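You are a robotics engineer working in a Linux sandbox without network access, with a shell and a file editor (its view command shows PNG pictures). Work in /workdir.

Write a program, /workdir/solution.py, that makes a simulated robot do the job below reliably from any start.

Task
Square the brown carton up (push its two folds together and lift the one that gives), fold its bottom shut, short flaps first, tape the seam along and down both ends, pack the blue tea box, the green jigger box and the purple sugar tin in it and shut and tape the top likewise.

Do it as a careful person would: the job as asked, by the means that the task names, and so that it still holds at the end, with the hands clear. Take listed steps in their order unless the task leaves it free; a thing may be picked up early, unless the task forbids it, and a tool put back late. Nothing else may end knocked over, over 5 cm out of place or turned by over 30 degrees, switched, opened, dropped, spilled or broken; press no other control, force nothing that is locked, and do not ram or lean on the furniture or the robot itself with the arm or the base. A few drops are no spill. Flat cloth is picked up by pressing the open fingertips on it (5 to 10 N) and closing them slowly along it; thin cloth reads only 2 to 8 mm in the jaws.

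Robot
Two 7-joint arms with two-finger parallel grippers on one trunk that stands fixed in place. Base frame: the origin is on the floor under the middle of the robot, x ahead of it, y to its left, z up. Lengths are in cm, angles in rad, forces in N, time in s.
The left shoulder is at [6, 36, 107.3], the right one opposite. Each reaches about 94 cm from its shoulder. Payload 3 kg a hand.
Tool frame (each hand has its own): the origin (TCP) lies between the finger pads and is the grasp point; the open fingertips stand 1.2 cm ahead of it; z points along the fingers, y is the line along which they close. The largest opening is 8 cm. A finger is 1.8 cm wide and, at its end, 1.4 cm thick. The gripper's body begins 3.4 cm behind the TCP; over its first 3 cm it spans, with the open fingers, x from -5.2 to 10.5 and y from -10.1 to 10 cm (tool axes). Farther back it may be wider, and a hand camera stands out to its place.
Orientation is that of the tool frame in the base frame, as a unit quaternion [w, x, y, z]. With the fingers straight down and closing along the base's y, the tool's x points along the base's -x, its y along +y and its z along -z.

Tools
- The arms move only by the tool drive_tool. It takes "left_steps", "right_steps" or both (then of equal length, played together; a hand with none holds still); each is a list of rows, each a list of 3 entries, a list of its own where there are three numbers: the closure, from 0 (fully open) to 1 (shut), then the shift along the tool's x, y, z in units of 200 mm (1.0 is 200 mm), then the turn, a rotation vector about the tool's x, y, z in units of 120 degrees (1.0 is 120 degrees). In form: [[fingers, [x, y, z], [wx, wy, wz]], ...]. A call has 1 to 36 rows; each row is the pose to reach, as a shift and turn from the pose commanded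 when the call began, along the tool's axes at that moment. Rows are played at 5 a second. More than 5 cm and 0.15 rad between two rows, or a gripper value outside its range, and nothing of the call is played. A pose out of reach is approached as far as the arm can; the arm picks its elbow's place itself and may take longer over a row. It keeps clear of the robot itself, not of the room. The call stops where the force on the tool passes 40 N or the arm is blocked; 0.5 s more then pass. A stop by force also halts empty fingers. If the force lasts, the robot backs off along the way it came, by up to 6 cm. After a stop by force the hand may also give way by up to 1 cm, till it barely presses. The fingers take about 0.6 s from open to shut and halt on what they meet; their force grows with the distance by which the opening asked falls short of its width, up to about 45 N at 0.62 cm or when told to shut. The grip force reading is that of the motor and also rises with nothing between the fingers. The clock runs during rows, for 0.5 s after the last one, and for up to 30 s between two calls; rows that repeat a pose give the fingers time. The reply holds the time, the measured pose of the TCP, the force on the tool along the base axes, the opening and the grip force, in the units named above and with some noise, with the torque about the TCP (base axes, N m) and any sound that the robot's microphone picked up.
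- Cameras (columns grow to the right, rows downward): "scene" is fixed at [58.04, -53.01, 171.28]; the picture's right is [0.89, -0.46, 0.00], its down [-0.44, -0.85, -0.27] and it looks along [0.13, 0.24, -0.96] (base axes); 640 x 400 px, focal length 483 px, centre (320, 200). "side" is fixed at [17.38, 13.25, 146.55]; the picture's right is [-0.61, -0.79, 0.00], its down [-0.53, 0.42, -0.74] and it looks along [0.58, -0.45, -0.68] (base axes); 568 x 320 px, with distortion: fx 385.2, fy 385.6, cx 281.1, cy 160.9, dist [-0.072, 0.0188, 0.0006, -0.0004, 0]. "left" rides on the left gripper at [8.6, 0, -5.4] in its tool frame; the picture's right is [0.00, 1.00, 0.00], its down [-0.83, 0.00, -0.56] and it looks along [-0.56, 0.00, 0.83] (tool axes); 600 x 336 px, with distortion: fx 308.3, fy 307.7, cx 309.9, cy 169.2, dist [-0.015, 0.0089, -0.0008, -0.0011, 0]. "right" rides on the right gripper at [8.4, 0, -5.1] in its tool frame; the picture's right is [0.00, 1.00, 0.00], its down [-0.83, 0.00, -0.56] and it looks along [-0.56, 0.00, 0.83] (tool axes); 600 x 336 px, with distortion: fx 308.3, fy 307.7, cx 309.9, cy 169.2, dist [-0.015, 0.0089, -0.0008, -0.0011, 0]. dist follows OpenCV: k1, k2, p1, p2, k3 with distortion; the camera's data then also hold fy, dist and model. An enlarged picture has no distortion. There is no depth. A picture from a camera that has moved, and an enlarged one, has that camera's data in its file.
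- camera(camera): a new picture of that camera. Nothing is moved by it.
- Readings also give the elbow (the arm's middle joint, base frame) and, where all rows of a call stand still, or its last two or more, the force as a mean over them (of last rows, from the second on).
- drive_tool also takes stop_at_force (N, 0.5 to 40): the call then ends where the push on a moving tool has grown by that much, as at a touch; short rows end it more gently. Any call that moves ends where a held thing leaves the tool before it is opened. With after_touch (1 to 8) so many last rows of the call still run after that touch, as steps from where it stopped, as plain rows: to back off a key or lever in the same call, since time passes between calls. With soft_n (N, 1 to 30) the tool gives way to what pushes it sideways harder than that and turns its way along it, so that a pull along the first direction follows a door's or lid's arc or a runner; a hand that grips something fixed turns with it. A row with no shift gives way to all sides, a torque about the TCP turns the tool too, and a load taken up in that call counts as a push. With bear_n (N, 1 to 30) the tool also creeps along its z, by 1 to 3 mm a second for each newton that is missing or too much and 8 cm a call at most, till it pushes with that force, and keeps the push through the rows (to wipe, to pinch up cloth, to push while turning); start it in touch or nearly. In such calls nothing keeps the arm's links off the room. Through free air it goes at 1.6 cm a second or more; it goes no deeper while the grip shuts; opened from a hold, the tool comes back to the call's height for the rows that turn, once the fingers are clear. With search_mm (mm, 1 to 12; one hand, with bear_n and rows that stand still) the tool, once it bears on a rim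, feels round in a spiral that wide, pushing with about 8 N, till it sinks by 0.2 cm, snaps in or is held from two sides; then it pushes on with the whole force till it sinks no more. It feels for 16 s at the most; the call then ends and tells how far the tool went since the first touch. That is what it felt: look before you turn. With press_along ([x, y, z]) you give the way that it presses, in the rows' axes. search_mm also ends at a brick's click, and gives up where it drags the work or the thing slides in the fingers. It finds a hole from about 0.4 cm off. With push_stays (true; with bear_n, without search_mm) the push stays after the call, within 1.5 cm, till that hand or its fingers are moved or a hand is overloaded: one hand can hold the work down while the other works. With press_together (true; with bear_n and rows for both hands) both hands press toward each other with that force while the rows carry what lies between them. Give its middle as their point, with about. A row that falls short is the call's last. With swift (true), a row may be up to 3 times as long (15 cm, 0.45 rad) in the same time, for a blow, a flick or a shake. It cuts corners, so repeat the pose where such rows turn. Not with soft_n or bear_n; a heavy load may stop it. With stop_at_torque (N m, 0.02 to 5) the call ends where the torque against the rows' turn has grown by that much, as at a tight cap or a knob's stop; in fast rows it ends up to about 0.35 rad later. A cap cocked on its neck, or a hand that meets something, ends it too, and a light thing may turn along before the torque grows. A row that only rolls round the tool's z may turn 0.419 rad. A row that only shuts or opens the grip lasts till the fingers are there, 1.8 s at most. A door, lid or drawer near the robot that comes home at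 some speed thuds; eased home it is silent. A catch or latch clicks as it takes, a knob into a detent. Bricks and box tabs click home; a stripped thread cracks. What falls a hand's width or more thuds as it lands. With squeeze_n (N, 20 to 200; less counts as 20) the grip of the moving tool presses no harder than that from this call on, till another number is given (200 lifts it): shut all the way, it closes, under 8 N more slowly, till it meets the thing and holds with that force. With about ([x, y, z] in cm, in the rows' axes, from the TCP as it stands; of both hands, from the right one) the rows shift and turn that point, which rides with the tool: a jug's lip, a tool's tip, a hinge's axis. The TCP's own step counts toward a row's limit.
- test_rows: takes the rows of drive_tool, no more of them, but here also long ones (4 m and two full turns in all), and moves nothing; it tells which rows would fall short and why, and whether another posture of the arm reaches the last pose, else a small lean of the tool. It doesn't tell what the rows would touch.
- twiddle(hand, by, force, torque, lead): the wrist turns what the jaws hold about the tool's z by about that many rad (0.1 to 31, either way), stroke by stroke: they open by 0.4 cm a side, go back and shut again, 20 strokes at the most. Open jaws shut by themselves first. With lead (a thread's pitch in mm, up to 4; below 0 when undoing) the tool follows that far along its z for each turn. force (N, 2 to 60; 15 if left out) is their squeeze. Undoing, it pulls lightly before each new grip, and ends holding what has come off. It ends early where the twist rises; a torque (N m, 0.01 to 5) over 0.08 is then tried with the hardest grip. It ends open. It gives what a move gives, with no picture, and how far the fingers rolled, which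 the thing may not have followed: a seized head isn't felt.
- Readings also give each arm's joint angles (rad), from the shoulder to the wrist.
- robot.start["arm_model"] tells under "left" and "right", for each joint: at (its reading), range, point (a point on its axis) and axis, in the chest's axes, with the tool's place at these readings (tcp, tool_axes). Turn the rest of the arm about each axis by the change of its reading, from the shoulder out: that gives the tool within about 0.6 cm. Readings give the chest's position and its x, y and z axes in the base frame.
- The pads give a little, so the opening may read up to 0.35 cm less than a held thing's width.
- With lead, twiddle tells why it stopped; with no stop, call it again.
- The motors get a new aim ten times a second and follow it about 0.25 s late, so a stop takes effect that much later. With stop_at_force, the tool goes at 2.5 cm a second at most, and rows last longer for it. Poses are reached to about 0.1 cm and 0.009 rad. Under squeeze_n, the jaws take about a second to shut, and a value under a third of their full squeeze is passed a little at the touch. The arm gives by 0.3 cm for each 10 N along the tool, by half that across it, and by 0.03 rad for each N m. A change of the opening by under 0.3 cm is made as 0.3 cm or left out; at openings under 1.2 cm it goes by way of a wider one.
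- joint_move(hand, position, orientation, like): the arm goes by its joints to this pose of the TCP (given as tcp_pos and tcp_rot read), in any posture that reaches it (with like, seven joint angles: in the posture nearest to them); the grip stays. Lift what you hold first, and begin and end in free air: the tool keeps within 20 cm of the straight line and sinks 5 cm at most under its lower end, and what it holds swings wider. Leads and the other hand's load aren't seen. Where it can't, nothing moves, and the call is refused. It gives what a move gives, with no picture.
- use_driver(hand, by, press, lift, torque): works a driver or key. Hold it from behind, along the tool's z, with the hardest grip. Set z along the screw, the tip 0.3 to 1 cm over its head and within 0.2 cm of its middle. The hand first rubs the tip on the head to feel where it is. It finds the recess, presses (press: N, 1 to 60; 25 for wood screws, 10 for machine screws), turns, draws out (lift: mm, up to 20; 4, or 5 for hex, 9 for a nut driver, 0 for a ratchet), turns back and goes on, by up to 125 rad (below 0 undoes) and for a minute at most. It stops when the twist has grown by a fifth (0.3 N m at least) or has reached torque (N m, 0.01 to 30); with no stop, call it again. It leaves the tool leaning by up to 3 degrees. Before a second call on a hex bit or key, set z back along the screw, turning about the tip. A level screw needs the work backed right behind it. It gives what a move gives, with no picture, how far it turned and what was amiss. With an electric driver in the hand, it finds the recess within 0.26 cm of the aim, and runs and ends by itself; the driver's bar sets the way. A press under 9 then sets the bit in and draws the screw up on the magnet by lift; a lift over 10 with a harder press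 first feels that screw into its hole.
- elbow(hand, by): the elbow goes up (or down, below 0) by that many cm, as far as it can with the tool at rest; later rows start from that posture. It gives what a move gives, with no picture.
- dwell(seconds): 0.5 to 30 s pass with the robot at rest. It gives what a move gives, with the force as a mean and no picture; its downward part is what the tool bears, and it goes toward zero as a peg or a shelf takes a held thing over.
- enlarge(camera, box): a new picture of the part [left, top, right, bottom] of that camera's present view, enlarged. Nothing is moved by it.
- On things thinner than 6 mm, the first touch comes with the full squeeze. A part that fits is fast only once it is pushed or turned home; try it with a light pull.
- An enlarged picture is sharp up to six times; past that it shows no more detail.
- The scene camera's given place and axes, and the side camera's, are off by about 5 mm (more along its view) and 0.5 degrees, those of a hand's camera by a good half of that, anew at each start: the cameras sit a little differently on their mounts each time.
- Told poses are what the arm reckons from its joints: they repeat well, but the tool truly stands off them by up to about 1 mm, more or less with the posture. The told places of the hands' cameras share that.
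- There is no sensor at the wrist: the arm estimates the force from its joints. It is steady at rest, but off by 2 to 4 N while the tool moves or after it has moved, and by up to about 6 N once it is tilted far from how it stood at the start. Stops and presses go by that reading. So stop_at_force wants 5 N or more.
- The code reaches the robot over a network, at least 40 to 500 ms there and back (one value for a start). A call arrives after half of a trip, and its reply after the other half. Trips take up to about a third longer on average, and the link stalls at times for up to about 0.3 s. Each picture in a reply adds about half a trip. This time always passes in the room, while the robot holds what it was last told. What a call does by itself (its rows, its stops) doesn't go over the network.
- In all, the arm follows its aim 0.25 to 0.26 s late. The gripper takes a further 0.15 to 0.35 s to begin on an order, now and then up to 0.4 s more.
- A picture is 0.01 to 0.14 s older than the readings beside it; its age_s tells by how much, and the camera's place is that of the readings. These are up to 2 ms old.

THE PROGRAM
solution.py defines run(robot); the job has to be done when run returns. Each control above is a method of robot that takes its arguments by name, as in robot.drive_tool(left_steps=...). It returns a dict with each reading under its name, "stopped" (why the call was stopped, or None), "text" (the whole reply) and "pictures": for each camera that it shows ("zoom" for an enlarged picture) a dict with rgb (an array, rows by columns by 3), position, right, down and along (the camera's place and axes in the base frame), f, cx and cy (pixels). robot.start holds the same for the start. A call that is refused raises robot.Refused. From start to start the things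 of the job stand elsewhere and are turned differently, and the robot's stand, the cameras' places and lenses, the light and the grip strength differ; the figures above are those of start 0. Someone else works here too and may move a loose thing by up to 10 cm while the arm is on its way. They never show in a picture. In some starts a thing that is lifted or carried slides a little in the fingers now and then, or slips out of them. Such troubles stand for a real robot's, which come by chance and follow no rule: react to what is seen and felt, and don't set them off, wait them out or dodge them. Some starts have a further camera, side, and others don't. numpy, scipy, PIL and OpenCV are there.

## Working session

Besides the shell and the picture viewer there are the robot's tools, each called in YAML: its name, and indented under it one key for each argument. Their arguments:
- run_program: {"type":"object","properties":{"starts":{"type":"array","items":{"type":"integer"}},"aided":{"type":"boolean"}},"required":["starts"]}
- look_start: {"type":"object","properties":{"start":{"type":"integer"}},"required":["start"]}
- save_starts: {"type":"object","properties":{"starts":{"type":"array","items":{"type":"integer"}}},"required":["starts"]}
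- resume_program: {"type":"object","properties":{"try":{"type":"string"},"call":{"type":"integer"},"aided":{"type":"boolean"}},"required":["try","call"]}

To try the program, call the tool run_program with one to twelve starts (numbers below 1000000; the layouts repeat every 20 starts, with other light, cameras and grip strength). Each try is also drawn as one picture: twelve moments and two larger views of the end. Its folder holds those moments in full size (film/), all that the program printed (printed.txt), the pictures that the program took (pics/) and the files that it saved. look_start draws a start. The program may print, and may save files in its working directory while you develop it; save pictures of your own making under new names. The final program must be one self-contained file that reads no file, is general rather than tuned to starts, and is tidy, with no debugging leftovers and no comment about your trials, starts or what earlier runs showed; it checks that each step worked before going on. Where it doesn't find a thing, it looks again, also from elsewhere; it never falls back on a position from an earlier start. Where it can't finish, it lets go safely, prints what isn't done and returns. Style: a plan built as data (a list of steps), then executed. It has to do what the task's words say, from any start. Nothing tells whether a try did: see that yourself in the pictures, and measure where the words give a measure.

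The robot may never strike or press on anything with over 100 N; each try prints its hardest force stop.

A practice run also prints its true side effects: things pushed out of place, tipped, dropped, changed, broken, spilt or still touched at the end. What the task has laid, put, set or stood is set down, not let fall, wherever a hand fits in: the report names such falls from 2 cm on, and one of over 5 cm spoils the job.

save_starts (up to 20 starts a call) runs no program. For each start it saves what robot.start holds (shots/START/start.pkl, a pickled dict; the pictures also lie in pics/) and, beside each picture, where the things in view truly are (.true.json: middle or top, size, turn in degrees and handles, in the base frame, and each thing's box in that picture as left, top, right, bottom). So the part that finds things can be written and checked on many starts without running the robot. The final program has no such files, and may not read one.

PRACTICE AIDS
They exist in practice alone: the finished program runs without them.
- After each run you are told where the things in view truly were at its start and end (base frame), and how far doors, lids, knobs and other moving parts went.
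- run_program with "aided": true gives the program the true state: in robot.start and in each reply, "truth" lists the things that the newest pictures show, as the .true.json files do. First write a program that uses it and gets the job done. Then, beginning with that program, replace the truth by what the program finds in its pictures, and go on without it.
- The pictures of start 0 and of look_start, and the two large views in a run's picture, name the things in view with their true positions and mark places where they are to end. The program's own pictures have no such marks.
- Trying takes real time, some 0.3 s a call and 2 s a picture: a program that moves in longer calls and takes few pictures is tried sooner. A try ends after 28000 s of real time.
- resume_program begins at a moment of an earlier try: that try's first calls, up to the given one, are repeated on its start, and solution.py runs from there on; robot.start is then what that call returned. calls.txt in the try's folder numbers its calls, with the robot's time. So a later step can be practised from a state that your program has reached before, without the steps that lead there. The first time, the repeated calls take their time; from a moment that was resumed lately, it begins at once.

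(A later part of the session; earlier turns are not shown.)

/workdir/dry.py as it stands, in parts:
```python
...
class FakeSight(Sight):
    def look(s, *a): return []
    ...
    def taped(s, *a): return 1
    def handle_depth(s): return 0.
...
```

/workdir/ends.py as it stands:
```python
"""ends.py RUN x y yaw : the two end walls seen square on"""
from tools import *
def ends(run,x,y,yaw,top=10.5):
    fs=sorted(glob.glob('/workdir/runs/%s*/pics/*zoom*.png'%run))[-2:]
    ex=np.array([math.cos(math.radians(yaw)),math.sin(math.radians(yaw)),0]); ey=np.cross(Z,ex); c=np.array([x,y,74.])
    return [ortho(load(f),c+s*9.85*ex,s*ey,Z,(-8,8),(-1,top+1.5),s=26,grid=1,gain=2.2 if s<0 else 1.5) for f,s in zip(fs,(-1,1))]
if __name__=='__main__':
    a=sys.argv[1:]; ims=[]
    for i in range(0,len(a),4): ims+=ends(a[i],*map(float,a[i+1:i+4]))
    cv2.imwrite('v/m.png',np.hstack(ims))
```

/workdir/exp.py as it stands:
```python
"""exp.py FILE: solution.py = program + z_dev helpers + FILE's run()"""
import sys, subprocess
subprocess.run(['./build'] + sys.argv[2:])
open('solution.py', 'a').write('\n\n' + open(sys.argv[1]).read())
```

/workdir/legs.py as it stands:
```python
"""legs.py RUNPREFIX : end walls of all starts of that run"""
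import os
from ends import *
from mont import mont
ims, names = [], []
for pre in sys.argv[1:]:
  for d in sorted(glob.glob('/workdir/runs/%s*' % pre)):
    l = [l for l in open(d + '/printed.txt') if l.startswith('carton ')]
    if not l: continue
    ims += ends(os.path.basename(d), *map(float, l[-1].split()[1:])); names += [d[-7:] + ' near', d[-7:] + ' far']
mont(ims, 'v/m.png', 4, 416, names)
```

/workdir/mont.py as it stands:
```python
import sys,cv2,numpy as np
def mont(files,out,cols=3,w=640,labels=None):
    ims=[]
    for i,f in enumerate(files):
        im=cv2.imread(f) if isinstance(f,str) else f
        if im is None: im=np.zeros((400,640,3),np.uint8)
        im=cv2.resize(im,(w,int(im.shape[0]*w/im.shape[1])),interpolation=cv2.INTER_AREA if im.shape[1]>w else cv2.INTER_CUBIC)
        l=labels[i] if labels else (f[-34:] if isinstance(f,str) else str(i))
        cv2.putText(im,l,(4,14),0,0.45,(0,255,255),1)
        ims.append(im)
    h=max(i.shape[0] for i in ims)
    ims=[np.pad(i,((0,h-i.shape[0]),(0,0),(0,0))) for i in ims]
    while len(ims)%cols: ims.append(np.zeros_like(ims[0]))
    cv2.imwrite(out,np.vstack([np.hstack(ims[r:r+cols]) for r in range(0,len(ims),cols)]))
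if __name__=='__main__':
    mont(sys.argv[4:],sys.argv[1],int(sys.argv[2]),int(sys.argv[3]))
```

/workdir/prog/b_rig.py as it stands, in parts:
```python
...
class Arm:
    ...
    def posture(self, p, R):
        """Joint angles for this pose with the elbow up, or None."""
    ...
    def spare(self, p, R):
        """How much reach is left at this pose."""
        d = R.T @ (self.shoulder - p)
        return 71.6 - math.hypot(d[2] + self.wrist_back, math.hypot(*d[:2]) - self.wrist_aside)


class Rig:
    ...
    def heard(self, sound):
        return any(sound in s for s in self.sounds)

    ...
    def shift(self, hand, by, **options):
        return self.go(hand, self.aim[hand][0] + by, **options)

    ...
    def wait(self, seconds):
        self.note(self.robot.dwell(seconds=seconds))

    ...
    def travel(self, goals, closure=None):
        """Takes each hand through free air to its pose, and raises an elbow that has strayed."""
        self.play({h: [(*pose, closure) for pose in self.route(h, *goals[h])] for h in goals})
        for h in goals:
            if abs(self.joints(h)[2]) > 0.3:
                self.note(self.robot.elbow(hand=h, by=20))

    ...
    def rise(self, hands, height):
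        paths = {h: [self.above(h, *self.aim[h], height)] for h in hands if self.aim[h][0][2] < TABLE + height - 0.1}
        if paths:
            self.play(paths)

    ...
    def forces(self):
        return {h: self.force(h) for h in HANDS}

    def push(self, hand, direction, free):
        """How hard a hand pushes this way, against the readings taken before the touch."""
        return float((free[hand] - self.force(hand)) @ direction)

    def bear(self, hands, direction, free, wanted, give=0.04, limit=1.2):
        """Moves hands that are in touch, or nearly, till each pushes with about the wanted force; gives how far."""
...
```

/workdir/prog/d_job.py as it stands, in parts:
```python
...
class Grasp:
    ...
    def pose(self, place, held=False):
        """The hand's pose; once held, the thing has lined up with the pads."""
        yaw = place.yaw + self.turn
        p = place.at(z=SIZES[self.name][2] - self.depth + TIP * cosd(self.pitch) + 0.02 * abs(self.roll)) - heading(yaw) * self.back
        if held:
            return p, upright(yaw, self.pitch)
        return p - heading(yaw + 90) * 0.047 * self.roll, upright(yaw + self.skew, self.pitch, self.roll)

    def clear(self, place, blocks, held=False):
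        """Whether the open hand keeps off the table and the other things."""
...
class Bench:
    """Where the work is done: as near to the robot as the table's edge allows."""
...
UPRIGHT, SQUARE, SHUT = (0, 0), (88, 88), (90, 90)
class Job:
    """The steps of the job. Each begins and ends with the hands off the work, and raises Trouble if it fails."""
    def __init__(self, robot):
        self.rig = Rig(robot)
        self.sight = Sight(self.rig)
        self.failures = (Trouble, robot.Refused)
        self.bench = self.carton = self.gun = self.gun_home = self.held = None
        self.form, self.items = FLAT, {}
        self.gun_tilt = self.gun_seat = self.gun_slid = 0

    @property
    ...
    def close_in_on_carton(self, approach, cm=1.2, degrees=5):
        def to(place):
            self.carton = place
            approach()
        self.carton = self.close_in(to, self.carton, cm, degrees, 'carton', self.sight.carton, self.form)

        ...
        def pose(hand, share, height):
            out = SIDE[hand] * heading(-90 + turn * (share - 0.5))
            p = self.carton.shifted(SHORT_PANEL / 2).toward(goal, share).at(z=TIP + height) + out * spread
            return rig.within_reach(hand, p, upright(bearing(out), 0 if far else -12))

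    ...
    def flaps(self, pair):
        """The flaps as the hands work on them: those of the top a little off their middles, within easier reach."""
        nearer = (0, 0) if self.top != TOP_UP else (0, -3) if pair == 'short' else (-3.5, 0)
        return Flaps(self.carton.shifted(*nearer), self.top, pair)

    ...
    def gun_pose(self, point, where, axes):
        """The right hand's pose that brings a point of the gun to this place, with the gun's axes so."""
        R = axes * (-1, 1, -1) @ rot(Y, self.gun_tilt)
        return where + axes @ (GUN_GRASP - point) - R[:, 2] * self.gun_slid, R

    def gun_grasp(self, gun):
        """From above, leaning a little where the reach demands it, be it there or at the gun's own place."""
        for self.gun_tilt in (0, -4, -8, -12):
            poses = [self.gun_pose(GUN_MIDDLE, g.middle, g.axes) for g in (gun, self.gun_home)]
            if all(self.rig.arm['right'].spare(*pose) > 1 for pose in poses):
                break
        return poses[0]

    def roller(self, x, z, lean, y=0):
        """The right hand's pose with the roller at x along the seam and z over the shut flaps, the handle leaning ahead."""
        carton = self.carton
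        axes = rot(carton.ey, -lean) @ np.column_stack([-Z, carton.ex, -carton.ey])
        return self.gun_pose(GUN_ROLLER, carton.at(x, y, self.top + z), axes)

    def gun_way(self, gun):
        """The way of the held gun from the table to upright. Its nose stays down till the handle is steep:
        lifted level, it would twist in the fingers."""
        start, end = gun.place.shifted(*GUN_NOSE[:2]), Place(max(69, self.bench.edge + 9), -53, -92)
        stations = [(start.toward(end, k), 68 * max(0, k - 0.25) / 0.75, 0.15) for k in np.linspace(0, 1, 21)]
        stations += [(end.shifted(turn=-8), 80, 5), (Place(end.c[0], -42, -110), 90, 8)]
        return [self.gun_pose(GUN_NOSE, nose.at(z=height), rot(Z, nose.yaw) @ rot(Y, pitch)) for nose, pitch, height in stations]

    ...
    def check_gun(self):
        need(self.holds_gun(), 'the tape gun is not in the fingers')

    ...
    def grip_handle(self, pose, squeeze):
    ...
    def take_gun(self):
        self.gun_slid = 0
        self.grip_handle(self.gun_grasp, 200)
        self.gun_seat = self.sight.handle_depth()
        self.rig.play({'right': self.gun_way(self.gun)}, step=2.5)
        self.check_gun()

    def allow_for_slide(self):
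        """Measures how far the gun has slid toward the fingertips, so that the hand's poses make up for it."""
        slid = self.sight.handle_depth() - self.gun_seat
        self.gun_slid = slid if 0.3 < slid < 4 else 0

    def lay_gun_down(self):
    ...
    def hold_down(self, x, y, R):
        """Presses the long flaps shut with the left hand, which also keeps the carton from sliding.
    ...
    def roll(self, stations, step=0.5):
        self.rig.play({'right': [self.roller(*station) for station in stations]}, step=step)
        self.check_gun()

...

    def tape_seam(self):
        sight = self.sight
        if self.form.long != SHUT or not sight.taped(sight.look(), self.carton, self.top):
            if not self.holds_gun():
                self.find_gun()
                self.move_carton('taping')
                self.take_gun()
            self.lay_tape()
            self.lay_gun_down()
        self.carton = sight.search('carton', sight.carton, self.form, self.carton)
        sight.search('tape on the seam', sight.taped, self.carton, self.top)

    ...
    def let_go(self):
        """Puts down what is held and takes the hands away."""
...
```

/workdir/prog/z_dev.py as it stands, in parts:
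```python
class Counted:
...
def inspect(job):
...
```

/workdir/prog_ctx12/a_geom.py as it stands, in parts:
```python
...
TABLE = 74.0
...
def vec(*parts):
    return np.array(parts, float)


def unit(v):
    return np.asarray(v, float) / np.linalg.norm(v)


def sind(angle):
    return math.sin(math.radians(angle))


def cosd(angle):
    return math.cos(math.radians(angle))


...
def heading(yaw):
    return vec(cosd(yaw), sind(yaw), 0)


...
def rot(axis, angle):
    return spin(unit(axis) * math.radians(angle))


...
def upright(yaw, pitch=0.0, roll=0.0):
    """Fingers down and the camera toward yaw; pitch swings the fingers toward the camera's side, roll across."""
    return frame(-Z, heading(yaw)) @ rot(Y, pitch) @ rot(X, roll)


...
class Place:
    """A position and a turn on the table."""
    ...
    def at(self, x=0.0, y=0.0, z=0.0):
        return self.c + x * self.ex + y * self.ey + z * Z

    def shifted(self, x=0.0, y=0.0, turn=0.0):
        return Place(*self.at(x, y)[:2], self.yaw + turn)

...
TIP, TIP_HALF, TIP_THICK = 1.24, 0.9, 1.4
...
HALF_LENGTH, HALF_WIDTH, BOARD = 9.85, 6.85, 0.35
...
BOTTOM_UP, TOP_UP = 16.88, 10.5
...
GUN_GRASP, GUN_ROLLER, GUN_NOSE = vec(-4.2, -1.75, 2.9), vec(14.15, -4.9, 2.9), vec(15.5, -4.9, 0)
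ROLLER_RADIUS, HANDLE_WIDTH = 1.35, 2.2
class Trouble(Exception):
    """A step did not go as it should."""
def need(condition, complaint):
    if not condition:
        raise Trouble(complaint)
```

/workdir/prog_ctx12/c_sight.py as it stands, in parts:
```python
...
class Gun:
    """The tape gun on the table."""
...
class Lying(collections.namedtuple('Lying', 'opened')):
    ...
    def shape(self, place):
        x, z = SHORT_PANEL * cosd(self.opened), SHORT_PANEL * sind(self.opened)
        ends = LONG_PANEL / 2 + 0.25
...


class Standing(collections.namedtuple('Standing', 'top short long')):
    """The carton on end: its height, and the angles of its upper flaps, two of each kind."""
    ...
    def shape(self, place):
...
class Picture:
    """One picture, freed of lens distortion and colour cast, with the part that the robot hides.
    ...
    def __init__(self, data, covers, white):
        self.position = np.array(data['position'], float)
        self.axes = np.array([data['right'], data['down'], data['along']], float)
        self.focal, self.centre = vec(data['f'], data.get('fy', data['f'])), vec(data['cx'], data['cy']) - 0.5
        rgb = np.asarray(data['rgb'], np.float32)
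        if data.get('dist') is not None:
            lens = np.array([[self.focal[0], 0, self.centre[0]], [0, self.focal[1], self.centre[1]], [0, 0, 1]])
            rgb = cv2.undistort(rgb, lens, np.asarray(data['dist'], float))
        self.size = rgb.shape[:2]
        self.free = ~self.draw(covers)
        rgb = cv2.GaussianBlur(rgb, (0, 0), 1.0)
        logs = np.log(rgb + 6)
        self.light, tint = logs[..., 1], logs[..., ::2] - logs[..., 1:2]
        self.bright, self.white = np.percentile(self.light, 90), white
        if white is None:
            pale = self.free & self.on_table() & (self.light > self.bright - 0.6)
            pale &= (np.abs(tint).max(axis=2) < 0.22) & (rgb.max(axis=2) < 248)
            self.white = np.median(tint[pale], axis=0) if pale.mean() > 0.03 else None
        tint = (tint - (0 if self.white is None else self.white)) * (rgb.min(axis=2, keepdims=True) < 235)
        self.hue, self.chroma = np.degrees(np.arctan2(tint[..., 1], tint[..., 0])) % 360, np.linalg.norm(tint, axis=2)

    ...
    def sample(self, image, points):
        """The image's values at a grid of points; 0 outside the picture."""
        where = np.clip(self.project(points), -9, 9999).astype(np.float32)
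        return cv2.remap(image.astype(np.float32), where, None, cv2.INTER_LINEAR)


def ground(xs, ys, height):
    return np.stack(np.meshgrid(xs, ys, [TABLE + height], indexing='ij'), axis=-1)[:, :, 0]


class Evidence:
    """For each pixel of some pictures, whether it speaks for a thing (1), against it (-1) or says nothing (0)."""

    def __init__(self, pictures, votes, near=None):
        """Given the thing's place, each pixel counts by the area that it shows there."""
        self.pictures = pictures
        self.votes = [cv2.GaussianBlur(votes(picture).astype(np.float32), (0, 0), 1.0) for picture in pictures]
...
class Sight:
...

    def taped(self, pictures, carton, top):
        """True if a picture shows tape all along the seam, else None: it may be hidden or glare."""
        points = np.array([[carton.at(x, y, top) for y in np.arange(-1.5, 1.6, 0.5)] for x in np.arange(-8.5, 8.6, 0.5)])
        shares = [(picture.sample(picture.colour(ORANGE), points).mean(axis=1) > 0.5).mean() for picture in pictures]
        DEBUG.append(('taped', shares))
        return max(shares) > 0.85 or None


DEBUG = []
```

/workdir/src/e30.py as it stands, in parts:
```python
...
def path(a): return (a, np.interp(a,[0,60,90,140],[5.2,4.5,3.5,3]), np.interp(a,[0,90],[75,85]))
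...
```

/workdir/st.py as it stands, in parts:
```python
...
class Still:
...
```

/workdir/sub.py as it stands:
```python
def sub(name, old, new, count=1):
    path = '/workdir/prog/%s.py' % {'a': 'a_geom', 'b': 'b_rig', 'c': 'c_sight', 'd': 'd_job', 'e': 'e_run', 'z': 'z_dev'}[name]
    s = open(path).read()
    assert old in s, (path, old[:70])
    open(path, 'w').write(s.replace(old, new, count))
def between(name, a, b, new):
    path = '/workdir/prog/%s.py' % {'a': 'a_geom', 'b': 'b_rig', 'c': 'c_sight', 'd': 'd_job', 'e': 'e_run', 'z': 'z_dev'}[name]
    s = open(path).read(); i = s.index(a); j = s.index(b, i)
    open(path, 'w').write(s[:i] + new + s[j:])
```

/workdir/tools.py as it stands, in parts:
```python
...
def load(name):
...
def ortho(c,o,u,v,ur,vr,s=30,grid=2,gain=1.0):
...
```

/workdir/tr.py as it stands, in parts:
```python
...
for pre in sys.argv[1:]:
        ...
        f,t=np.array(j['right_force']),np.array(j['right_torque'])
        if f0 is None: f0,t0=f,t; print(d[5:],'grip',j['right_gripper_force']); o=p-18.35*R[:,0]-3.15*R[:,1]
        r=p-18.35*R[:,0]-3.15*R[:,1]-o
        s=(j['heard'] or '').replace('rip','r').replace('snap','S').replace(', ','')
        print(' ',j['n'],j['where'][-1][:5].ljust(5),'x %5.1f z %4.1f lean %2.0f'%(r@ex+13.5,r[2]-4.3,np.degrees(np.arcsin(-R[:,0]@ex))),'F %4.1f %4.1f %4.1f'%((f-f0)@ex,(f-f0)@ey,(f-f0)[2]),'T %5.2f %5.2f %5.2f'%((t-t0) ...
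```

```bash
cd /workdir && mkdir -p ex && cat > ex/e1.py <<'E'
def say(job, tag):
    r = job.rig.reply; c = job.carton
    f, t = np.array(r['right_force']), np.array(r['right_torque'])
    print(tag, 'F %.1f %.1f T %.2f w%.2f' % (f @ c.ex, f[2], t @ c.ey, r['right_width']), r.get('heard') or '')


def lay_tape(self):
    rig = self.rig

    def near_end():
        return rot(self.carton.ey, -12) @ upright(self.carton.yaw + 180)
    rig.rise(['left'], self.top + 10)
    rig.travel({'left': (self.carton.at(-7, 0, self.top + 10), near_end())}, 0.2)
    self.hold_down(-7, 0, near_end())
    carton = self.carton
    self.roll([(14, -4.3, 5, -13), (13.5, -4.3, 5)], 3)
    self.allow_for_slide()
    rig.wait(1); say(self, 'free')
    self.roll([(13, -4.3, 5), (9.8, -4.3, 5)]); say(self, 'in 9.8')
    for s in (0.5, 2):
        rig.wait(s); say(self, ' wait')
    self.roll([(8.8, -4.3, 5)]); say(self, 'in 8.8')
    for s in (0.5, 2):
        rig.wait(s); say(self, ' wait')
    self.roll([(8.4, -4.3, 5), (6.4, 0, 5)]); say(self, 'ramp')
    self.roll([(7.0, 2.8, 5), (8.3, 2.8, 5)]); say(self, 'over')
    rig.wait(1); say(self, ' wait')
    free = rig.forces()
    self.roll([(8.3, 1.3, 5)], 0.25); say(self, 'down')
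    z = 1.3 - rig.bear(['right'], -Z, free, 9, give=0.045, limit=1.5)['right']
    self.roll([(6, z, 5)]); say(self, 'z %.2f' % z)
    rig.shift('left', Z * 5)
    rig.shift('left', Z * 3 + carton.ey * 20)
    self.roll([(0, z - 0.1, 25), (-8, z - 0.3, 45)], 0.6); say(self, 'top')
    self.hold_down(-1.5, 5, rot(carton.ex, -25) @ upright(carton.yaw - 90))
    self.roll([(-10, z, 50), (-12.5, z, 60), (-12.5, z - 1, 95)], 0.4); say(self, 'round')
    rig.wait(1); say(self, ' wait')
    self.roll([(-12.5, z - 2, 95), (-10.5, z - 2, 95)], 0.4); say(self, 'in')
    rig.wait(1); say(self, ' wait')
    self.roll([(-10.5, z - 6.2, 95)], 0.4); say(self, 'down')
    rig.wait(1); say(self, ' wait')
    self.roll([(-13, z - 6.2, 90), (-16, z - 6.2, 60), (-21, z - 6.2, 35)], 0.6); say(self, 'off')
    self.form = self.form._replace(long=SHUT)
    self.roll([(-18, -3, 20, -11), (-4, -3, 5, -19)], 4)
    rig.shift('left', Z * 6)
    rig.shift('left', Z * 5 + carton.ey * 20)


def run(robot):
    robot = Counted(robot, 280)
    job = Job(robot)
    job.bench = Bench(52.75); job.sight.edge = 52.75
    job.carton = Place(66.7, -9.0, -20); job.form = Standing(BOTTOM_UP, SQUARE, (53, 53))
    job.gun_home = Gun(Place(74.67, -64.83, 10.25)); job.gun_seat = job.sight.handle_depth()
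    job.rig.closure['right'] = 1
    try:
        lay_tape(job)
        job.lay_gun_down()
    except Trouble as e:
        print('trouble', e); job.let_go()
    inspect(job)
E
python3 exp.py ex/e1.py && cat > lg.py <<'E'
"""lg.py RUN[:top] ... : end walls"""
import os
from ends import *
from mont import mont
ims, names = [], []
for a in sys.argv[1:]:
  pre,*top=a.split(':')
  for d in sorted(glob.glob('/workdir/runs/%s*' % pre)):
    l = [l for l in open(d + '/printed.txt') if l.startswith('carton ')]
    if not l: continue
    t=16.88 if top else 10.5
    x,y,yaw=map(float, l[-1].split()[1:4])
    fs=sorted(glob.glob(d+'/pics/*zoom*.png'))[-2:]
    ex=np.array([math.cos(math.radians(yaw)),math.sin(math.radians(yaw)),0]); ey=np.cross(Z,ex); c=np.array([x,y,74.+t-10.5])
    ims+=[ortho(load(f),c+s*9.85*ex,s*ey,Z,(-7,7),(-1,12),s=16,grid=0,gain=2.2 if s<0 else 1.5) for f,s in zip(fs,(-1,1))]
    n=os.path.basename(d).replace('start',''); names += [n + ' near', n + ' far']
mont(ims, 'v/m.png', min(6,len(ims)), 224, names)
E
grep -n "def ortho" -A22 tools.py | head -40
```

```text
8:def ortho(c,o,u,v,ur,vr,s=30,grid=2,gain=1.0):
9-    U,V=np.meshgrid(np.arange(ur[0],ur[1],1/s),np.arange(vr[1],vr[0],-1/s))
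10-    P=o+U.reshape(-1,1)*u+V.reshape(-1,1)*v
11-    uv=project(c,P).reshape(*U.shape,2).astype(np.float32)
12-    im=cv2.remap(c['rgb'],uv[...,0]-.5,uv[...,1]-.5,cv2.INTER_CUBIC)[...,::-1]
13-    im=np.clip(im*float(gain),0,255).astype(np.uint8).copy(); ov=im.copy()
14-    if grid:
15-        for a in np.arange(math.ceil(ur[0]/grid)*grid,ur[1],grid):
16-            x=int(round((a-ur[0])*s)); cv2.line(ov,(x,0),(x,9999),(255,255,0),1); cv2.putText(im,'%g'%a,(x+1,im.shape[0]-3),0,.4,(0,0,255));cv2.putText(ov,'%g'%a,(x+1,im.shape[0]-3),0,.4,(0,0,255))
17-        for a in np.arange(math.ceil(vr[0]/grid)*grid,vr[1],grid):
18-            y=int(round((vr[1]-a)*s)); cv2.line(ov,(0,y),(9999,y),(255,255,0),1); cv2.putText(im,'%g'%a,(1,y-2),0,.4,(0,0,255));cv2.putText(ov,'%g'%a,(1,y-2),0,.4,(0,0,255))
19-    return cv2.addWeighted(im,.7,ov,.3,0)
20-def lastrun(k=0): return sorted(glob.glob('/workdir/runs/*'),key=lambda d:int(os.path.basename(d).split('_')[0]))[-1-k]
21-import pickle
22-S0=pickle.load(open('/workdir/shots/4/start.pkl','rb'))
23-ARM={h:Arm(S0['arm_model'][h],np.array(S0['chest position'])) for h in HANDS}
24-def follow(h,poses,q=None,show=True):
25-    A=ARM[h]; q=A.q0.copy() if q is None else q; p0,R0,_,_=A.fk(q)
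26-    for p1,R1 in poses:
27-        w=rv(R0.T@R1); k=max(1,math.ceil(np.linalg.norm(p1-p0)/4),math.ceil(np.linalg.norm(w)/.13)); worst=0; mm=9
28-        for j in range(1,k+1):
29-            q,e=A.ik(p0+(p1-p0)*j/k,R0@Rot.from_rotvec(w*j/k).as_matrix(),q,n=20,centre=.05); worst=max(worst,e); mm=min(mm,np.minimum(q-A.lo,A.hi-q).min())
30-        if show: print(np.round(p1,1),'err %.2f margin %.2f'%(worst,mm),np.round(q,2),'wrist',np.round(A.fk(q)[2][4],0))
```

resume_program:
  try: "078_start65"
  call: 280

```text
start 65: the program ran to its end; ended at 577 s after 62 calls; force stops 0; side effects: none; picture: runs/085_start65/film.png
truly, at the start (base frame, cm): brown carton middle [72.1, -28.5, 74.2], turned -100.0 degrees; blue tea box middle [65.9, -5.7, 76.1], turned 112.0 degrees; brown carton inside top [67.7, -27.7, 80.8], turned -100.0 degrees; green jigger box middle [86.4, -13.1, 76.1], turned -57.0 degrees; purple sugar tin middle [80.1, -0.3, 76.0], turned 7.0 degrees; brown carton back bottom flap middle [61.6, -39.8, 75.0], turned to 0.0 degrees (shut 90.0, open 0.0); brown carton back wall middle [69.9, -41.3, 75.0], turned to 178.0 degrees (shut 90.0, open 0.0); brown carton front bottom flap middle [63.8, -27.0, 74.2], turned to 0.0 degrees (shut 90.0, open 0.0); brown carton left bottom flap middle [64.7, -24.1, 74.8], turned to 0.0 degrees (shut 90.0, open 0.0); brown carton back top flap middle [78.1, -42.7, 75.0], turned to 0.0 degrees (shut 90.0, open 0.0); brown carton left wall middle [72.6, -25.5, 74.8], turned to 2.0 degrees (shut 90.0, open 0.0)
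truly, at the end (base frame, cm): brown carton middle [65.5, -15.3, 85.6], turned -16.0 degrees; blue tea box middle [70.1, 25.1, 76.1], turned 90.0 degrees; brown carton inside top [67.3, -8.9, 90.1], turned -16.0 degrees; green jigger box middle [80.0, 25.1, 76.1], turned -90.0 degrees; purple sugar tin middle [60.0, 24.9, 76.0], turned -63.0 degrees; brown carton front bottom flap middle [66.4, -12.1, 90.7], turned to 90.3 degrees (shut 90.0, open 0.0); brown carton left wall middle [58.4, -6.2, 85.6], turned to 87.1 degrees (shut 90.0, open 0.0); brown carton left bottom flap middle [61.5, -7.3, 90.3], turned to 90.9 degrees (shut 90.0, open 0.0)
truly, parts that move: brown carton back bottom flap turns from 90 (shut) to 0 (open) degrees: 0 at the start, 0 to 90.4 on the way, 90.4 at the end; brown carton back wall turns from 90 (shut) to 0 (open) degrees: 178 at the start, 45 to 178 on the way, 92.9 at the end; brown carton front bottom flap turns from 90 (shut) to 0 (open) degrees: 0 at the start, 0 to 90.4 on the way, 90.3 at the end; brown carton left bottom flap turns from 90 (shut) to 0 (open) degrees: 0 at the start, 0 to 150.4 on the way, 90.9 at the end; brown carton back top flap turns from 90 (shut) to 0 (open) degrees: 0 at the start, -0.2 to 0.9 on the way, 0.2 at the end; brown carton left wall turns from 90 (shut) to 0 (open) degrees: 2 at the start, 2 to 135 on the way, 87.1 at the end; brown carton left top flap turns from 90 (shut) to 0 (open) degrees: 0 at the start, 0 to 0 on the way, 0 at the end; brown carton front top flap turns from 90 (shut) to 0 (open) degrees: 0 at the start, -0.1 to 1.1 on the way, 0.6 at the end
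free F -1.3 -2.5 T -0.02 w2.20 
in 9.8 F 2.4 -2.6 T -0.89 w2.27 rip
 wait F 2.2 -2.5 T -0.90 w2.27 
 wait F 2.4 -2.2 T -0.89 w2.27 
in 8.8 F 3.5 -2.4 T -0.86 w2.37 
 wait F 3.6 -2.2 T -0.84 w2.37 
 wait F 3.6 -2.3 T -0.85 w2.37 
ramp F 5.5 -3.9 T -1.04 w2.61 rip
over F -0.8 -3.1 T -0.15 w2.20 rip
 wait F -0.9 -3.4 T -0.15 w2.20 
down F 0.3 22.0 T 0.18 w2.20 
z 1.93 F 0.9 9.9 T -0.40 w2.20 rip
top F 0.8 0.8 T -0.46 w2.27 rip
round F 1.1 -2.1 T 0.07 w2.20 
 wait F 1.2 -2.0 T 0.07 w2.20 
in F -12.8 1.1 T -0.76 w2.20 rip
 wait F -12.4 1.0 T -0.74 w2.20 
down F -2.2 2.9 T -1.14 w2.57 
 wait F -3.0 2.7 T -1.12 w2.57 
off F 0.2 -5.1 T -0.01 w2.41 rip, snap
carton 66.7 -9.0 -20
```

```bash
cd /workdir && python3 lg.py 085:b && python3 - <<'E'
import cv2,glob,numpy as np
a=cv2.imread('v/m.png'); fs=sorted(glob.glob('runs/085*/pics/*zoom*.png'))[-2:]
ims=[cv2.resize(cv2.imread(f),(448,330)) for f in fs]
a=cv2.resize(a,(896,int(a.shape[0]*896/a.shape[1])))
cv2.imwrite('v/m.png',np.vstack([a,np.hstack(ims)]))
E
```

```text
(no output)
```

View /workdir/v/m.png

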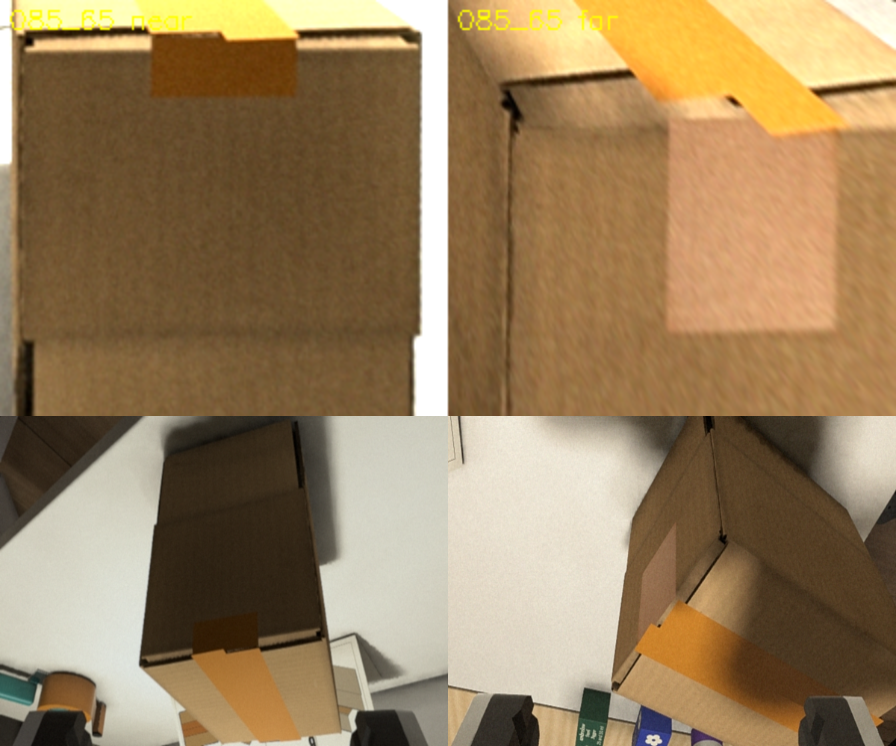

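```bash
cd /workdir && cp -r prog prog_ctx13
python3 - <<'E'
from sub import *
sub('d', "self.gun_tilt = self.gun_seat = self.gun_slid = 0", "self.gun_tilt = self.gun_seat = self.gun_slid = self.gun_sunk = 0")
sub('d', "return where + axes @ (GUN_GRASP - point) - R[:, 2] * self.gun_slid, R", "return where + axes @ (GUN_GRASP - X * self.gun_sunk - point) - R[:, 2] * self.gun_slid, R")
sub('d', "        self.gun_slid = 0\n        self.grip_handle(self.gun_grasp, 200)", "        self.grip_handle(self.gun_grasp, 200)")
sub('d', '''        """From above, leaning a little where the reach demands it, be it there or at the gun's own place."""
''', '''        """From above, leaning a little where the reach demands it, be it there or at the gun's own place."""
        self.gun_slid = self.gun_sunk = 0
''')
sub('d', "stations += [(end.shifted(turn=-8), 80, 5), (Place(end.c[0], -42, -110), 90, 8)]", "stations += [(end.shifted(turn=-8), 80, 2), (Place(end.c[0], -42, -110), 90, 3)]")
between('d', "    def lay_tape(self):", "    def tape_seam(self):", '''    def press_along(self, way, steps, inward, free, force, give):
        """Rolls the gun along a face, and deeper wherever it presses too little for the tape to stick.
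        A weak grip never comes up to the force, but presses hard enough as long as the gun keeps turning in it."""
        rig = self.rig
        for _ in range(steps):
            lack = force - rig.push('right', inward, free)
            rig.shift('right', way / steps + inward * np.clip(lack * give, 0, 0.4), step=0.5)
            self.check_gun()

    def shut_long_flaps(self):
        """Holds them shut at the near end, and sees where the carton stands then."""
        rig = self.rig

        def near_end():
            return rot(self.carton.ey, -12) @ upright(self.carton.yaw + 180)

        def approach():
            rig.rise(['left'], self.top + 10)
            rig.travel({'left': (self.carton.at(-7, 0, self.top + 10), near_end())}, 0.2)
        for _ in range(3):
            self.close_in_on_carton(approach)
            self.hold_down(-7, 0, near_end())
            self.carton = self.sight.carton(self.sight.look(), self.form._replace(long=SHUT), self.carton) or self.carton
            if rig.pose('left')[0][2] < TABLE + self.top + TIP + 0.5:
                return
        raise Trouble('the long flaps do not shut')

    def tape_far_end(self):
        rig, inward = self.rig, -self.carton.ex
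        self.roll([(14.5, 4.5 - self.top, 5, -14), (14, -4.6, 5, -7), (13.5, -4.6, 5)], 3)
        self.allow_for_slide()
        rig.sounds.clear()
        free = rig.forces()
        self.roll([(10.3, -4.6, 5)])
        self.press_along(0 * Z, 2, inward, free, 8, 0.1)
        self.press_along(5 * Z, 6, inward, free, 8, 0.1)
        rig.shift('right', 2.4 * Z, step=0.5)
        self.roll([(8.3, 2.8, 5)])
        need(rig.heard('rip'), 'the tape did not take on the carton')

    def tape_along(self):
        """The touch tells how far the roller is from the hand. The left hand makes way once the tape holds the flaps."""
        rig, carton, free = self.rig, self.carton, self.rig.forces()
        self.roll([(8.3, 1.5, 5)], 0.25)
        rig.bear(['right'], -Z, free, 10, give=0.045, limit=1.7)
        self.gun_sunk += (rig.pose('right')[0] - self.roller(8.3, ROLLER_RADIUS, 5)[0])[2]
        self.press_along(-2.3 * carton.ex, 1, -Z, free, 10, 0.04)
        rig.shift('left', Z * 5)
        rig.shift('left', Z * 3 + carton.ey * 20)
        self.press_along(-14 * carton.ex, 7, -Z, free, 10, 0.04)
        self.roll([(-8, 1.0, 15), (-8, 1.0, 45)], 1)

    def tape_near_end(self):
        """The handle comes down to nearly level, so that it pushes along its length. Drawing away cuts the tape."""
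        rig, carton = self.rig, self.carton
        self.hold_down(-1.5, 5, rot(carton.ex, -25) @ upright(carton.yaw - 90))
        self.roll([(-8.3, 0.6, 45), (-10.3, 0.3, 50), (-12.7, 0.3, 62), (-12.7, -1.3, 75)])
        free = rig.forces()
        self.roll([(-11.2, -1.3, 75)], 0.25)
        rig.bear(['right'], carton.ex, free, 8, give=0.06, limit=2)
        self.press_along(-3.6 * Z, 5, carton.ex, free, 8, 0.06)
        self.roll([(-13, -4.9, 72), (-21, -4.9, 35)], 0.8)
        need(rig.heard('snap'), 'the tape is not cut')
        self.form = self.form._replace(long=SHUT)
        self.roll([(-18, -3, 20, -11), (-4, -3, 5, -19)], 4)
        rig.shift('left', Z * 6)
        rig.shift('left', Z * 5 + carton.ey * 20)

    def lay_tape(self):
        self.shut_long_flaps()
        self.tape_far_end()
        self.tape_along()
        self.tape_near_end()

''')
E
cat > ex/e2.py <<'E'
def run(robot):
    robot = Counted(robot, 280)
    job = Job(robot)
    job.bench = Bench(52.75); job.sight.edge = 52.75
    job.carton = Place(66.7, -9.0, -20); job.form = Standing(BOTTOM_UP, SQUARE, (53, 53))
    job.gun_home = Gun(Place(74.67, -64.83, 10.25)); job.gun_seat = job.sight.handle_depth()
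    job.rig.closure['right'] = 1
    try:
        job.lay_tape(); print('sunk', job.gun_sunk)
        job.lay_gun_down()
    except Trouble as e:
        print('trouble', e); job.let_go()
    inspect(job)
E
sed -i "s/o=p-18.35\*R\[:,0\]-3.15\*R\[:,1\]/o=p-18.35*R[:,0]-3.15*R[:,1]/; s/r\[2\]-4.3/r[2]-4.6/" tr.py; python3 dry.py 0 15 | tail -20; python3 exp.py ex/e2.py
```

```text
START 0
  calls 360 rows 2712
START 15
  16 fold the top's s: spare 0.1 right 543
  calls 372 rows 2926
```

resume_program:
  try: "078_start65"
  call: 280

```text
start 65: the program ran to its end; ended at 569 s after 84 calls; force stops 0; side effects: none; picture: runs/086_start65/film.png
truly, at the start (base frame, cm): brown carton middle [72.1, -28.5, 74.2], turned -100.0 degrees; blue tea box middle [65.9, -5.7, 76.1], turned 112.0 degrees; brown carton inside top [67.7, -27.7, 80.8], turned -100.0 degrees; green jigger box middle [86.4, -13.1, 76.1], turned -57.0 degrees; purple sugar tin middle [80.1, -0.3, 76.0], turned 7.0 degrees; brown carton back bottom flap middle [61.6, -39.8, 75.0], turned to 0.0 degrees (shut 90.0, open 0.0); brown carton back wall middle [69.9, -41.3, 75.0], turned to 178.0 degrees (shut 90.0, open 0.0); brown carton front bottom flap middle [63.8, -27.0, 74.2], turned to 0.0 degrees (shut 90.0, open 0.0); brown carton left bottom flap middle [64.7, -24.1, 74.8], turned to 0.0 degrees (shut 90.0, open 0.0); brown carton back top flap middle [78.1, -42.7, 75.0], turned to 0.0 degrees (shut 90.0, open 0.0); brown carton left wall middle [72.6, -25.5, 74.8], turned to 2.0 degrees (shut 90.0, open 0.0)
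truly, at the end (base frame, cm): brown carton middle [64.5, -15.3, 85.6], turned -20.0 degrees; blue tea box middle [70.1, 25.1, 76.1], turned 90.0 degrees; brown carton inside top [66.8, -9.0, 90.1], turned -20.0 degrees; green jigger box middle [80.0, 25.1, 76.1], turned -90.0 degrees; purple sugar tin middle [60.0, 24.9, 76.0], turned -63.0 degrees; brown carton front bottom flap middle [65.7, -12.2, 90.7], turned to 90.3 degrees (shut 90.0, open 0.0); brown carton left wall middle [58.0, -5.8, 85.6], turned to 87.1 degrees (shut 90.0, open 0.0); brown carton left bottom flap middle [61.1, -7.1, 90.3], turned to 90.9 degrees (shut 90.0, open 0.0)
truly, parts that move: brown carton back bottom flap turns from 90 (shut) to 0 (open) degrees: 0 at the start, 0 to 90.4 on the way, 90.4 at the end; brown carton back wall turns from 90 (shut) to 0 (open) degrees: 178 at the start, 92.9 to 178 on the way, 92.9 at the end; brown carton front bottom flap turns from 90 (shut) to 0 (open) degrees: 0 at the start, 0 to 90.4 on the way, 90.3 at the end; brown carton left bottom flap turns from 90 (shut) to 0 (open) degrees: 0 at the start, 0 to 91 on the way, 90.9 at the end; brown carton back top flap turns from 90 (shut) to 0 (open) degrees: 0 at the start, 0 to 0.9 on the way, 0.9 at the end; brown carton left wall turns from 90 (shut) to 0 (open) degrees: 2 at the start, 2 to 87.1 on the way, 87.1 at the end; brown carton right bottom flap turns from 90 (shut) to 0 (open) degrees: 89.9 at the start, 89.8 to 90.2 on the way, 90.1 at the end; brown carton right wall turns from 90 (shut) to 0 (open) degrees: 87 at the start, 87 to 87.1 on the way, 87.1 at the end
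sunk 1.0952867003613278
carton 66.72 -8.99 -19.6
```

```bash
cd /workdir && python3 tr.py 086; python3 lg.py 086:b && python3 - <<'E'
import cv2,glob,numpy as np
a=cv2.imread('v/m.png'); fs=sorted(glob.glob('runs/086*/pics/*zoom*.png'))[-2:]
ims=[cv2.resize(cv2.imread(f),(300,220)) for f in fs]
a=cv2.resize(a,(600,int(a.shape[0]*600/a.shape[1])))
cv2.imwrite('v/m.png',np.vstack([a,np.hstack(ims)]))
E
```

```text
086_start65 grip 21.9
  296 roll  x  13.5 z -4.6 lean  5 F  0.0  0.0  0.0 T  0.00  0.00  0.00 w2.20 g22 
  298 roll  x  10.9 z -4.5 lean  7 F  4.9  1.4 -3.1 T  0.37 -0.71 -0.15 w2.24 g22 
  299 shift x  10.6 z -4.5 lean  7 F  5.3  1.6 -1.5 T  0.20 -0.80 -0.18 w2.26 g22 
  300 shift x  10.3 z -4.5 lean  7 F  5.5  1.0 -2.2 T  0.27 -0.81 -0.04 w2.27 g22 
  301 shift x  10.0 z -3.7 lean  7 F  4.4  0.5 -3.1 T  0.03 -0.59  0.08 w2.31 g22 r
  302 shift x   9.7 z -2.9 lean  7 F  4.6  0.5 -2.6 T  0.08 -0.69 -0.05 w2.35 g22 r
  303 shift x   9.4 z -2.1 lean  7 F  5.1  0.0 -3.0 T  0.23 -0.72  0.03 w2.38 g22 
  304 shift x   9.1 z -1.2 lean  7 F  5.4 -0.2 -2.3 T  0.20 -0.68  0.07 w2.41 g22 
  305 shift x   8.9 z -0.4 lean  7 F  6.6  2.0 -4.0 T  0.27 -0.75  0.12 w2.43 g22 r
  306 shift x   8.7 z  0.4 lean  7 F  6.0  1.6 -2.9 T  0.14 -0.77 -0.04 w2.44 g22 
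  307 shift x   8.0 z  2.8 lean  5 F  0.0  1.1 -1.4 T  0.09  0.05 -0.03 w2.20 g22 
  308 roll  x   8.2 z  2.8 lean  5 F -0.8  0.4 -2.3 T  0.23  0.01 -0.11 w2.20 g22 
  309 roll  x   8.2 z  2.4 lean  5 F  1.5 -0.9 14.6 T  0.03  0.24  0.08 w2.20 g22 r
  310 bear  x   8.2 z  2.4 lean  5 F  1.4 -0.9 14.9 T -0.01  0.25  0.06 w2.20 g22 
  311 bear  x   8.2 z  2.4 lean  5 F  1.3 -0.8 14.9 T  0.01  0.22  0.05 w2.20 g23 
  312 bear  x   8.2 z  2.4 lean  5 F  1.4 -0.8 14.6 T  0.03  0.24  0.05 w2.20 g21 
  313 bear  x   8.2 z  2.4 lean  5 F  1.5 -0.4 13.0 T  0.02  0.17  0.04 w2.20 g22 
  314 shift x   6.2 z  2.3 lean  6 F  5.3  2.2 12.4 T  0.18 -0.04  0.24 w2.20 g22 r
  317 shift x   4.1 z  2.4 lean  6 F  3.0  1.8 12.1 T  0.32 -0.06 -0.07 w2.20 g22 r
  318 shift x   2.2 z  2.4 lean  6 F  3.3 -0.2 12.6 T  0.15 -0.31  0.22 w2.20 g22 r
  319 shift x   0.2 z  2.3 lean  6 F  4.0 -1.1 15.3 T  0.18 -0.22  0.25 w2.20 g22 r
  320 shift x  -1.8 z  2.3 lean  6 F  3.8  1.2 16.4 T  0.10 -0.11  0.12 w2.20 g22 r
  321 shift x  -3.8 z  2.4 lean  6 F  3.9  0.7 17.9 T -0.17 -0.06  0.26 w2.20 g22 r
  322 shift x  -5.8 z  2.4 lean  6 F  4.6  0.1 17.7 T  0.05 -0.17  0.31 w2.20 g22 r
  323 shift x  -7.8 z  2.4 lean  6 F  4.7  1.5 16.6 T  0.31 -0.20  0.36 w2.20 g22 r
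  324 roll  x  -8.7 z  1.8 lean 46 F  1.5  0.4  2.3 T  0.15 -0.40 -0.06 w2.24 g22 
  331 roll  x -13.8 z -1.2 lean 75 F  0.8  1.9 -0.5 T  0.05  0.20 -0.10 w2.26 g22 r
  332 roll  x -12.3 z -1.1 lean 75 F  1.4  1.2 -2.9 T  0.38  0.18  0.00 w2.26 g22 
  333 bear  x -11.9 z -1.2 lean 75 F  1.1  2.7 -2.5 T  0.25  0.14 -0.15 w2.26 g22 
  334 bear  x -11.7 z -1.3 lean 75 F -2.6  3.1 -2.2 T  0.33  0.35 -0.18 w2.26 g22 
  335 bear  x -11.4 z -1.4 lean 75 F -4.0  1.7  0.1 T  0.09  0.57 -0.05 w2.29 g22 r
  336 bear  x -11.3 z -1.4 lean 75 F -5.3  0.7 -0.6 T  0.07  0.66 -0.21 w2.31 g22 
  337 bear  x -11.1 z -1.4 lean 75 F -5.0  1.2 -1.2 T  0.15  0.67 -0.18 w2.34 g22 
  338 bear  x -11.0 z -1.4 lean 75 F -4.5  1.1 -1.1 T  0.20  0.66 -0.25 w2.37 g22 
  339 bear  x -10.9 z -1.4 lean 75 F -4.4  1.4 -0.4 T  0.10  0.61 -0.26 w2.39 g22 
  340 shift x -10.7 z -2.1 lean 75 F -3.0  0.7  1.4 T -0.12  0.61  0.01 w2.41 g22 r
  341 shift x -10.4 z -2.8 lean 75 F -3.8  1.0  0.4 T  0.00  0.77  0.09 w2.46 g23 
  342 shift x -10.3 z -3.5 lean 74 F -4.5  1.8  1.1 T -0.09  0.75  0.04 w2.50 g22 
  343 shift x -10.1 z -4.3 lean 74 F -4.1  2.3  0.4 T -0.02  0.61  0.19 w2.52 g22 
  344 shift x  -9.9 z -5.1 lean 74 F -3.4 -0.4  0.0 T  0.04  0.61  0.13 w2.55 g22 
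  345 roll  x -21.5 z -4.2 lean 36 F  0.1  2.8 -1.3 T  0.26  0.01  0.01 w2.51 g22 S
  346 roll  x  -4.0 z -2.1 lean  5 F  1.1  0.4  0.3 T -0.13  0.15  0.01 w2.21 g22 
```

View /workdir/v/m.png

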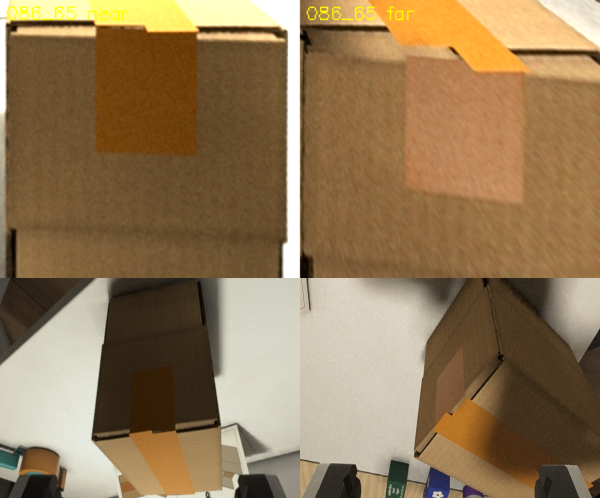

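```bash
cd /workdir && python3 - <<'E'
from sub import *
sub('d', "(-12.7, 0.3, 62), (-12.7, -1.3, 75)])", "(-12.7, 0.3, 65), (-12.7, -1.3, 82)])")
sub('d', "[(-11.2, -1.3, 75)]", "[(-11.2, -1.3, 82)]")
sub('d', "[(-13, -4.9, 72), (-21, -4.9, 35)]", "[(-13, -4.9, 78), (-21, -4.9, 35)]")
between('c', "    def taped(self, pictures, carton, top):", "\n\nDEBUG = []", '''    def taped(self, pictures, carton, top):
        """Whether tape shows all along the seam and down both ends. It may look orange or glare,
        so any strip counts that stands out from the board on both of its sides."""
        faces = [(Z, [carton.at(x, 0, top) for x in np.arange(-7.5, 7.6)])]
        faces += [(side * carton.ex, [carton.at(side * HALF_LENGTH, 0, top - z) for z in (1.5, 2.2, 2.9, 3.6)]) for side in (-1, 1)]
        across = np.outer(np.arange(-6, 6.1, 0.25), carton.ey)
        for normal, line in faces:
            points, contrast = np.array(line)[:, None] + across, np.zeros(len(line))
            for picture in pictures:
                if unit(picture.position - line[0]) @ normal > 0.25:
                    contrast = np.maximum(contrast, picture.strip(points))
            DEBUG.append(('taped', contrast.min(), np.median(contrast)))
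            if (contrast < 0.06).sum() > 1:
                return False
        return True
''')
sub('c', '''        self.light, tint = logs[..., 1], logs[..., ::2] - logs[..., 1:2]
''', '''        self.logs, self.light, tint = logs, logs[..., 1], logs[..., ::2] - logs[..., 1:2]
''')
sub('c', '''        return cv2.remap(image.astype(np.float32), where, None, cv2.INTER_LINEAR)
''', '''        return cv2.remap(image.astype(np.float32), where, None, cv2.INTER_LINEAR)

    def strip(self, points):
        """For each row of points, how much a band about half as wide as the row differs from both of its sides."""
        colours, free = self.sample(self.logs, points), self.sample(self.free, points) > 0.9
        contrasts = []
        for middle in range(16, points.shape[1] - 16):
            band, *sides = (np.median(colours[:, middle + a:middle + b], axis=1) for a, b in ((-6, 7), (-16, -12), (13, 17)))
            left, right = (band - side for side in sides)
            alike = np.maximum(np.sum(left * right, axis=1), 0) / (np.linalg.norm([left, right], axis=2).max(axis=0) + 1e-6)
            contrasts.append(alike * free[:, middle - 16:middle + 17].all(axis=1))
        return np.max(contrasts, axis=0)
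''')
E
cat > tc.py <<'E'
from st import *
import glob, json, os
for a in sys.argv[1:]:
  pre,*b=a.split(':')
  for d in sorted(glob.glob('runs/%s*'%pre)):
    l=[l for l in open(d+'/printed.txt') if l.startswith('carton ')]
    if not l: continue
    c=Place(*map(float,l[-1].split()[1:4])); top=BOTTOM_UP if b else TOP_UP
    P=[Picture(dict(json.load(open(f[:-4]+'.json')),rgb=cv2.imread(f)[...,::-1]),[],np.zeros(2)) for f in sorted(glob.glob(d+'/pics/*zoom*.png'))[-2:]]
    across=np.outer(np.arange(-6,6.1,.25),c.ey); out=''
    for side,p in zip((-1,1),P):
        pts=np.array([c.at(side*HALF_LENGTH,0,top-z) for z in (1,1.5,2.2,2.9,3.6,4.5)])[:,None]+across
        out+=' | '+' '.join('%.2f'%v for v in p.strip(pts))
    print(d[5:],out)
E
python3 tc.py 078 085:b 086:b
```

```text
078_start60  | 0.74 0.76 0.76 0.71 0.67 0.62 | 0.35 0.39 0.42 0.42 0.45 0.49
078_start61  | 0.86 0.84 0.84 0.78 0.70 0.64 | 0.33 0.37 0.41 0.43 0.46 0.47
078_start64  | 0.79 0.80 0.78 0.73 0.70 0.60 | 0.33 0.38 0.44 0.44 0.47 0.47
078_start65  | 0.76 0.78 0.76 0.72 0.72 0.00 | 0.40 0.05 0.00 0.00 0.00 0.00
078_start66  | 0.77 0.80 0.81 0.79 0.82 0.83 | 0.44 0.48 0.42 0.43 0.46 0.46
078_start67  | 0.76 0.76 0.75 0.72 0.68 0.64 | 0.35 0.38 0.36 0.28 0.42 0.49
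078_start68  | 0.82 0.82 0.79 0.71 0.67 0.63 | 0.37 0.36 0.45 0.46 0.48 0.51
078_start71  | 0.05 0.01 0.00 0.01 0.00 0.00 | 0.00 0.00 0.00 0.00 0.00 0.00
078_start75  | 0.08 0.08 0.08 0.07 0.13 0.07 | 0.00 0.00 0.00 0.00 0.01 0.00
078_start77  | 0.00 0.00 0.00 0.00 0.00 0.51 | 0.17 0.00 0.00 0.00 0.00 0.00
078_start78  | 0.70 0.72 0.76 0.66 0.62 0.00 | 0.28 0.00 0.08 0.49 0.50 0.51
078_start79  | 0.05 0.02 0.02 0.05 0.08 0.00 | 0.00 0.00 0.00 0.00 0.07 0.00
085_start65  | 0.87 0.35 0.03 0.08 0.11 0.10 | 0.30 0.57 0.01 0.30 0.31 0.36
086_start65  | 0.99 0.89 0.90 0.84 0.80 0.78 | 0.38 0.37 0.15 0.17 0.24 0.28
```

```bash
cd /workdir && python3 - <<'E'
from st import *
def view_pose(target, az, el, dist):
    R = upright(az + 180, el - 56)
    return target - (heading(az) * cosd(el) - Z * sind(el)) * dist - R @ vec(8.5, 0, -5.2), R
print(view_pose(vec(-9.85,0,-4),-15,33,25)[0], view_pose(vec(9.85,0,-4),125,48,25)[0])
job=Job(Still(0))
for edge in (52.5,57.5,62.5):
  c=Bench(edge).taping
  for top in (TOP_UP,BOTTOM_UP):
    o=''
    for az,el in ((125,48),(135,50),(145,52),(155,55)):
        p,R=view_pose(c.at(9.85,0,top-3),c.yaw+az,el,25); A=job.rig.arm['right']
        o+=' | %d %.1f %s'%(az,A.spare(p,R),A.posture(p,R) is not None)
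    print(edge,top,o)
E
```

```text
[-20.58208414   2.87565328   8.15056523] [14.20188872 -6.21514121 10.61219804]
52.5 10.5  | 125 6.0 True | 135 4.4 True | 145 3.4 True | 155 3.1 True
52.5 16.88  | 125 4.8 True | 135 3.2 True | 145 2.1 True | 155 1.8 True
57.5 10.5  | 125 6.0 True | 135 4.4 True | 145 3.4 True | 155 3.1 True
57.5 16.88  | 125 4.8 True | 135 3.2 True | 145 2.1 True | 155 1.8 True
62.5 10.5  | 125 0.6 True | 135 -1.0 False | 145 -2.1 False | 155 -2.5 False
62.5 16.88  | 125 -0.5 True | 135 -2.2 False | 145 -3.3 False | 155 -3.7 False
```

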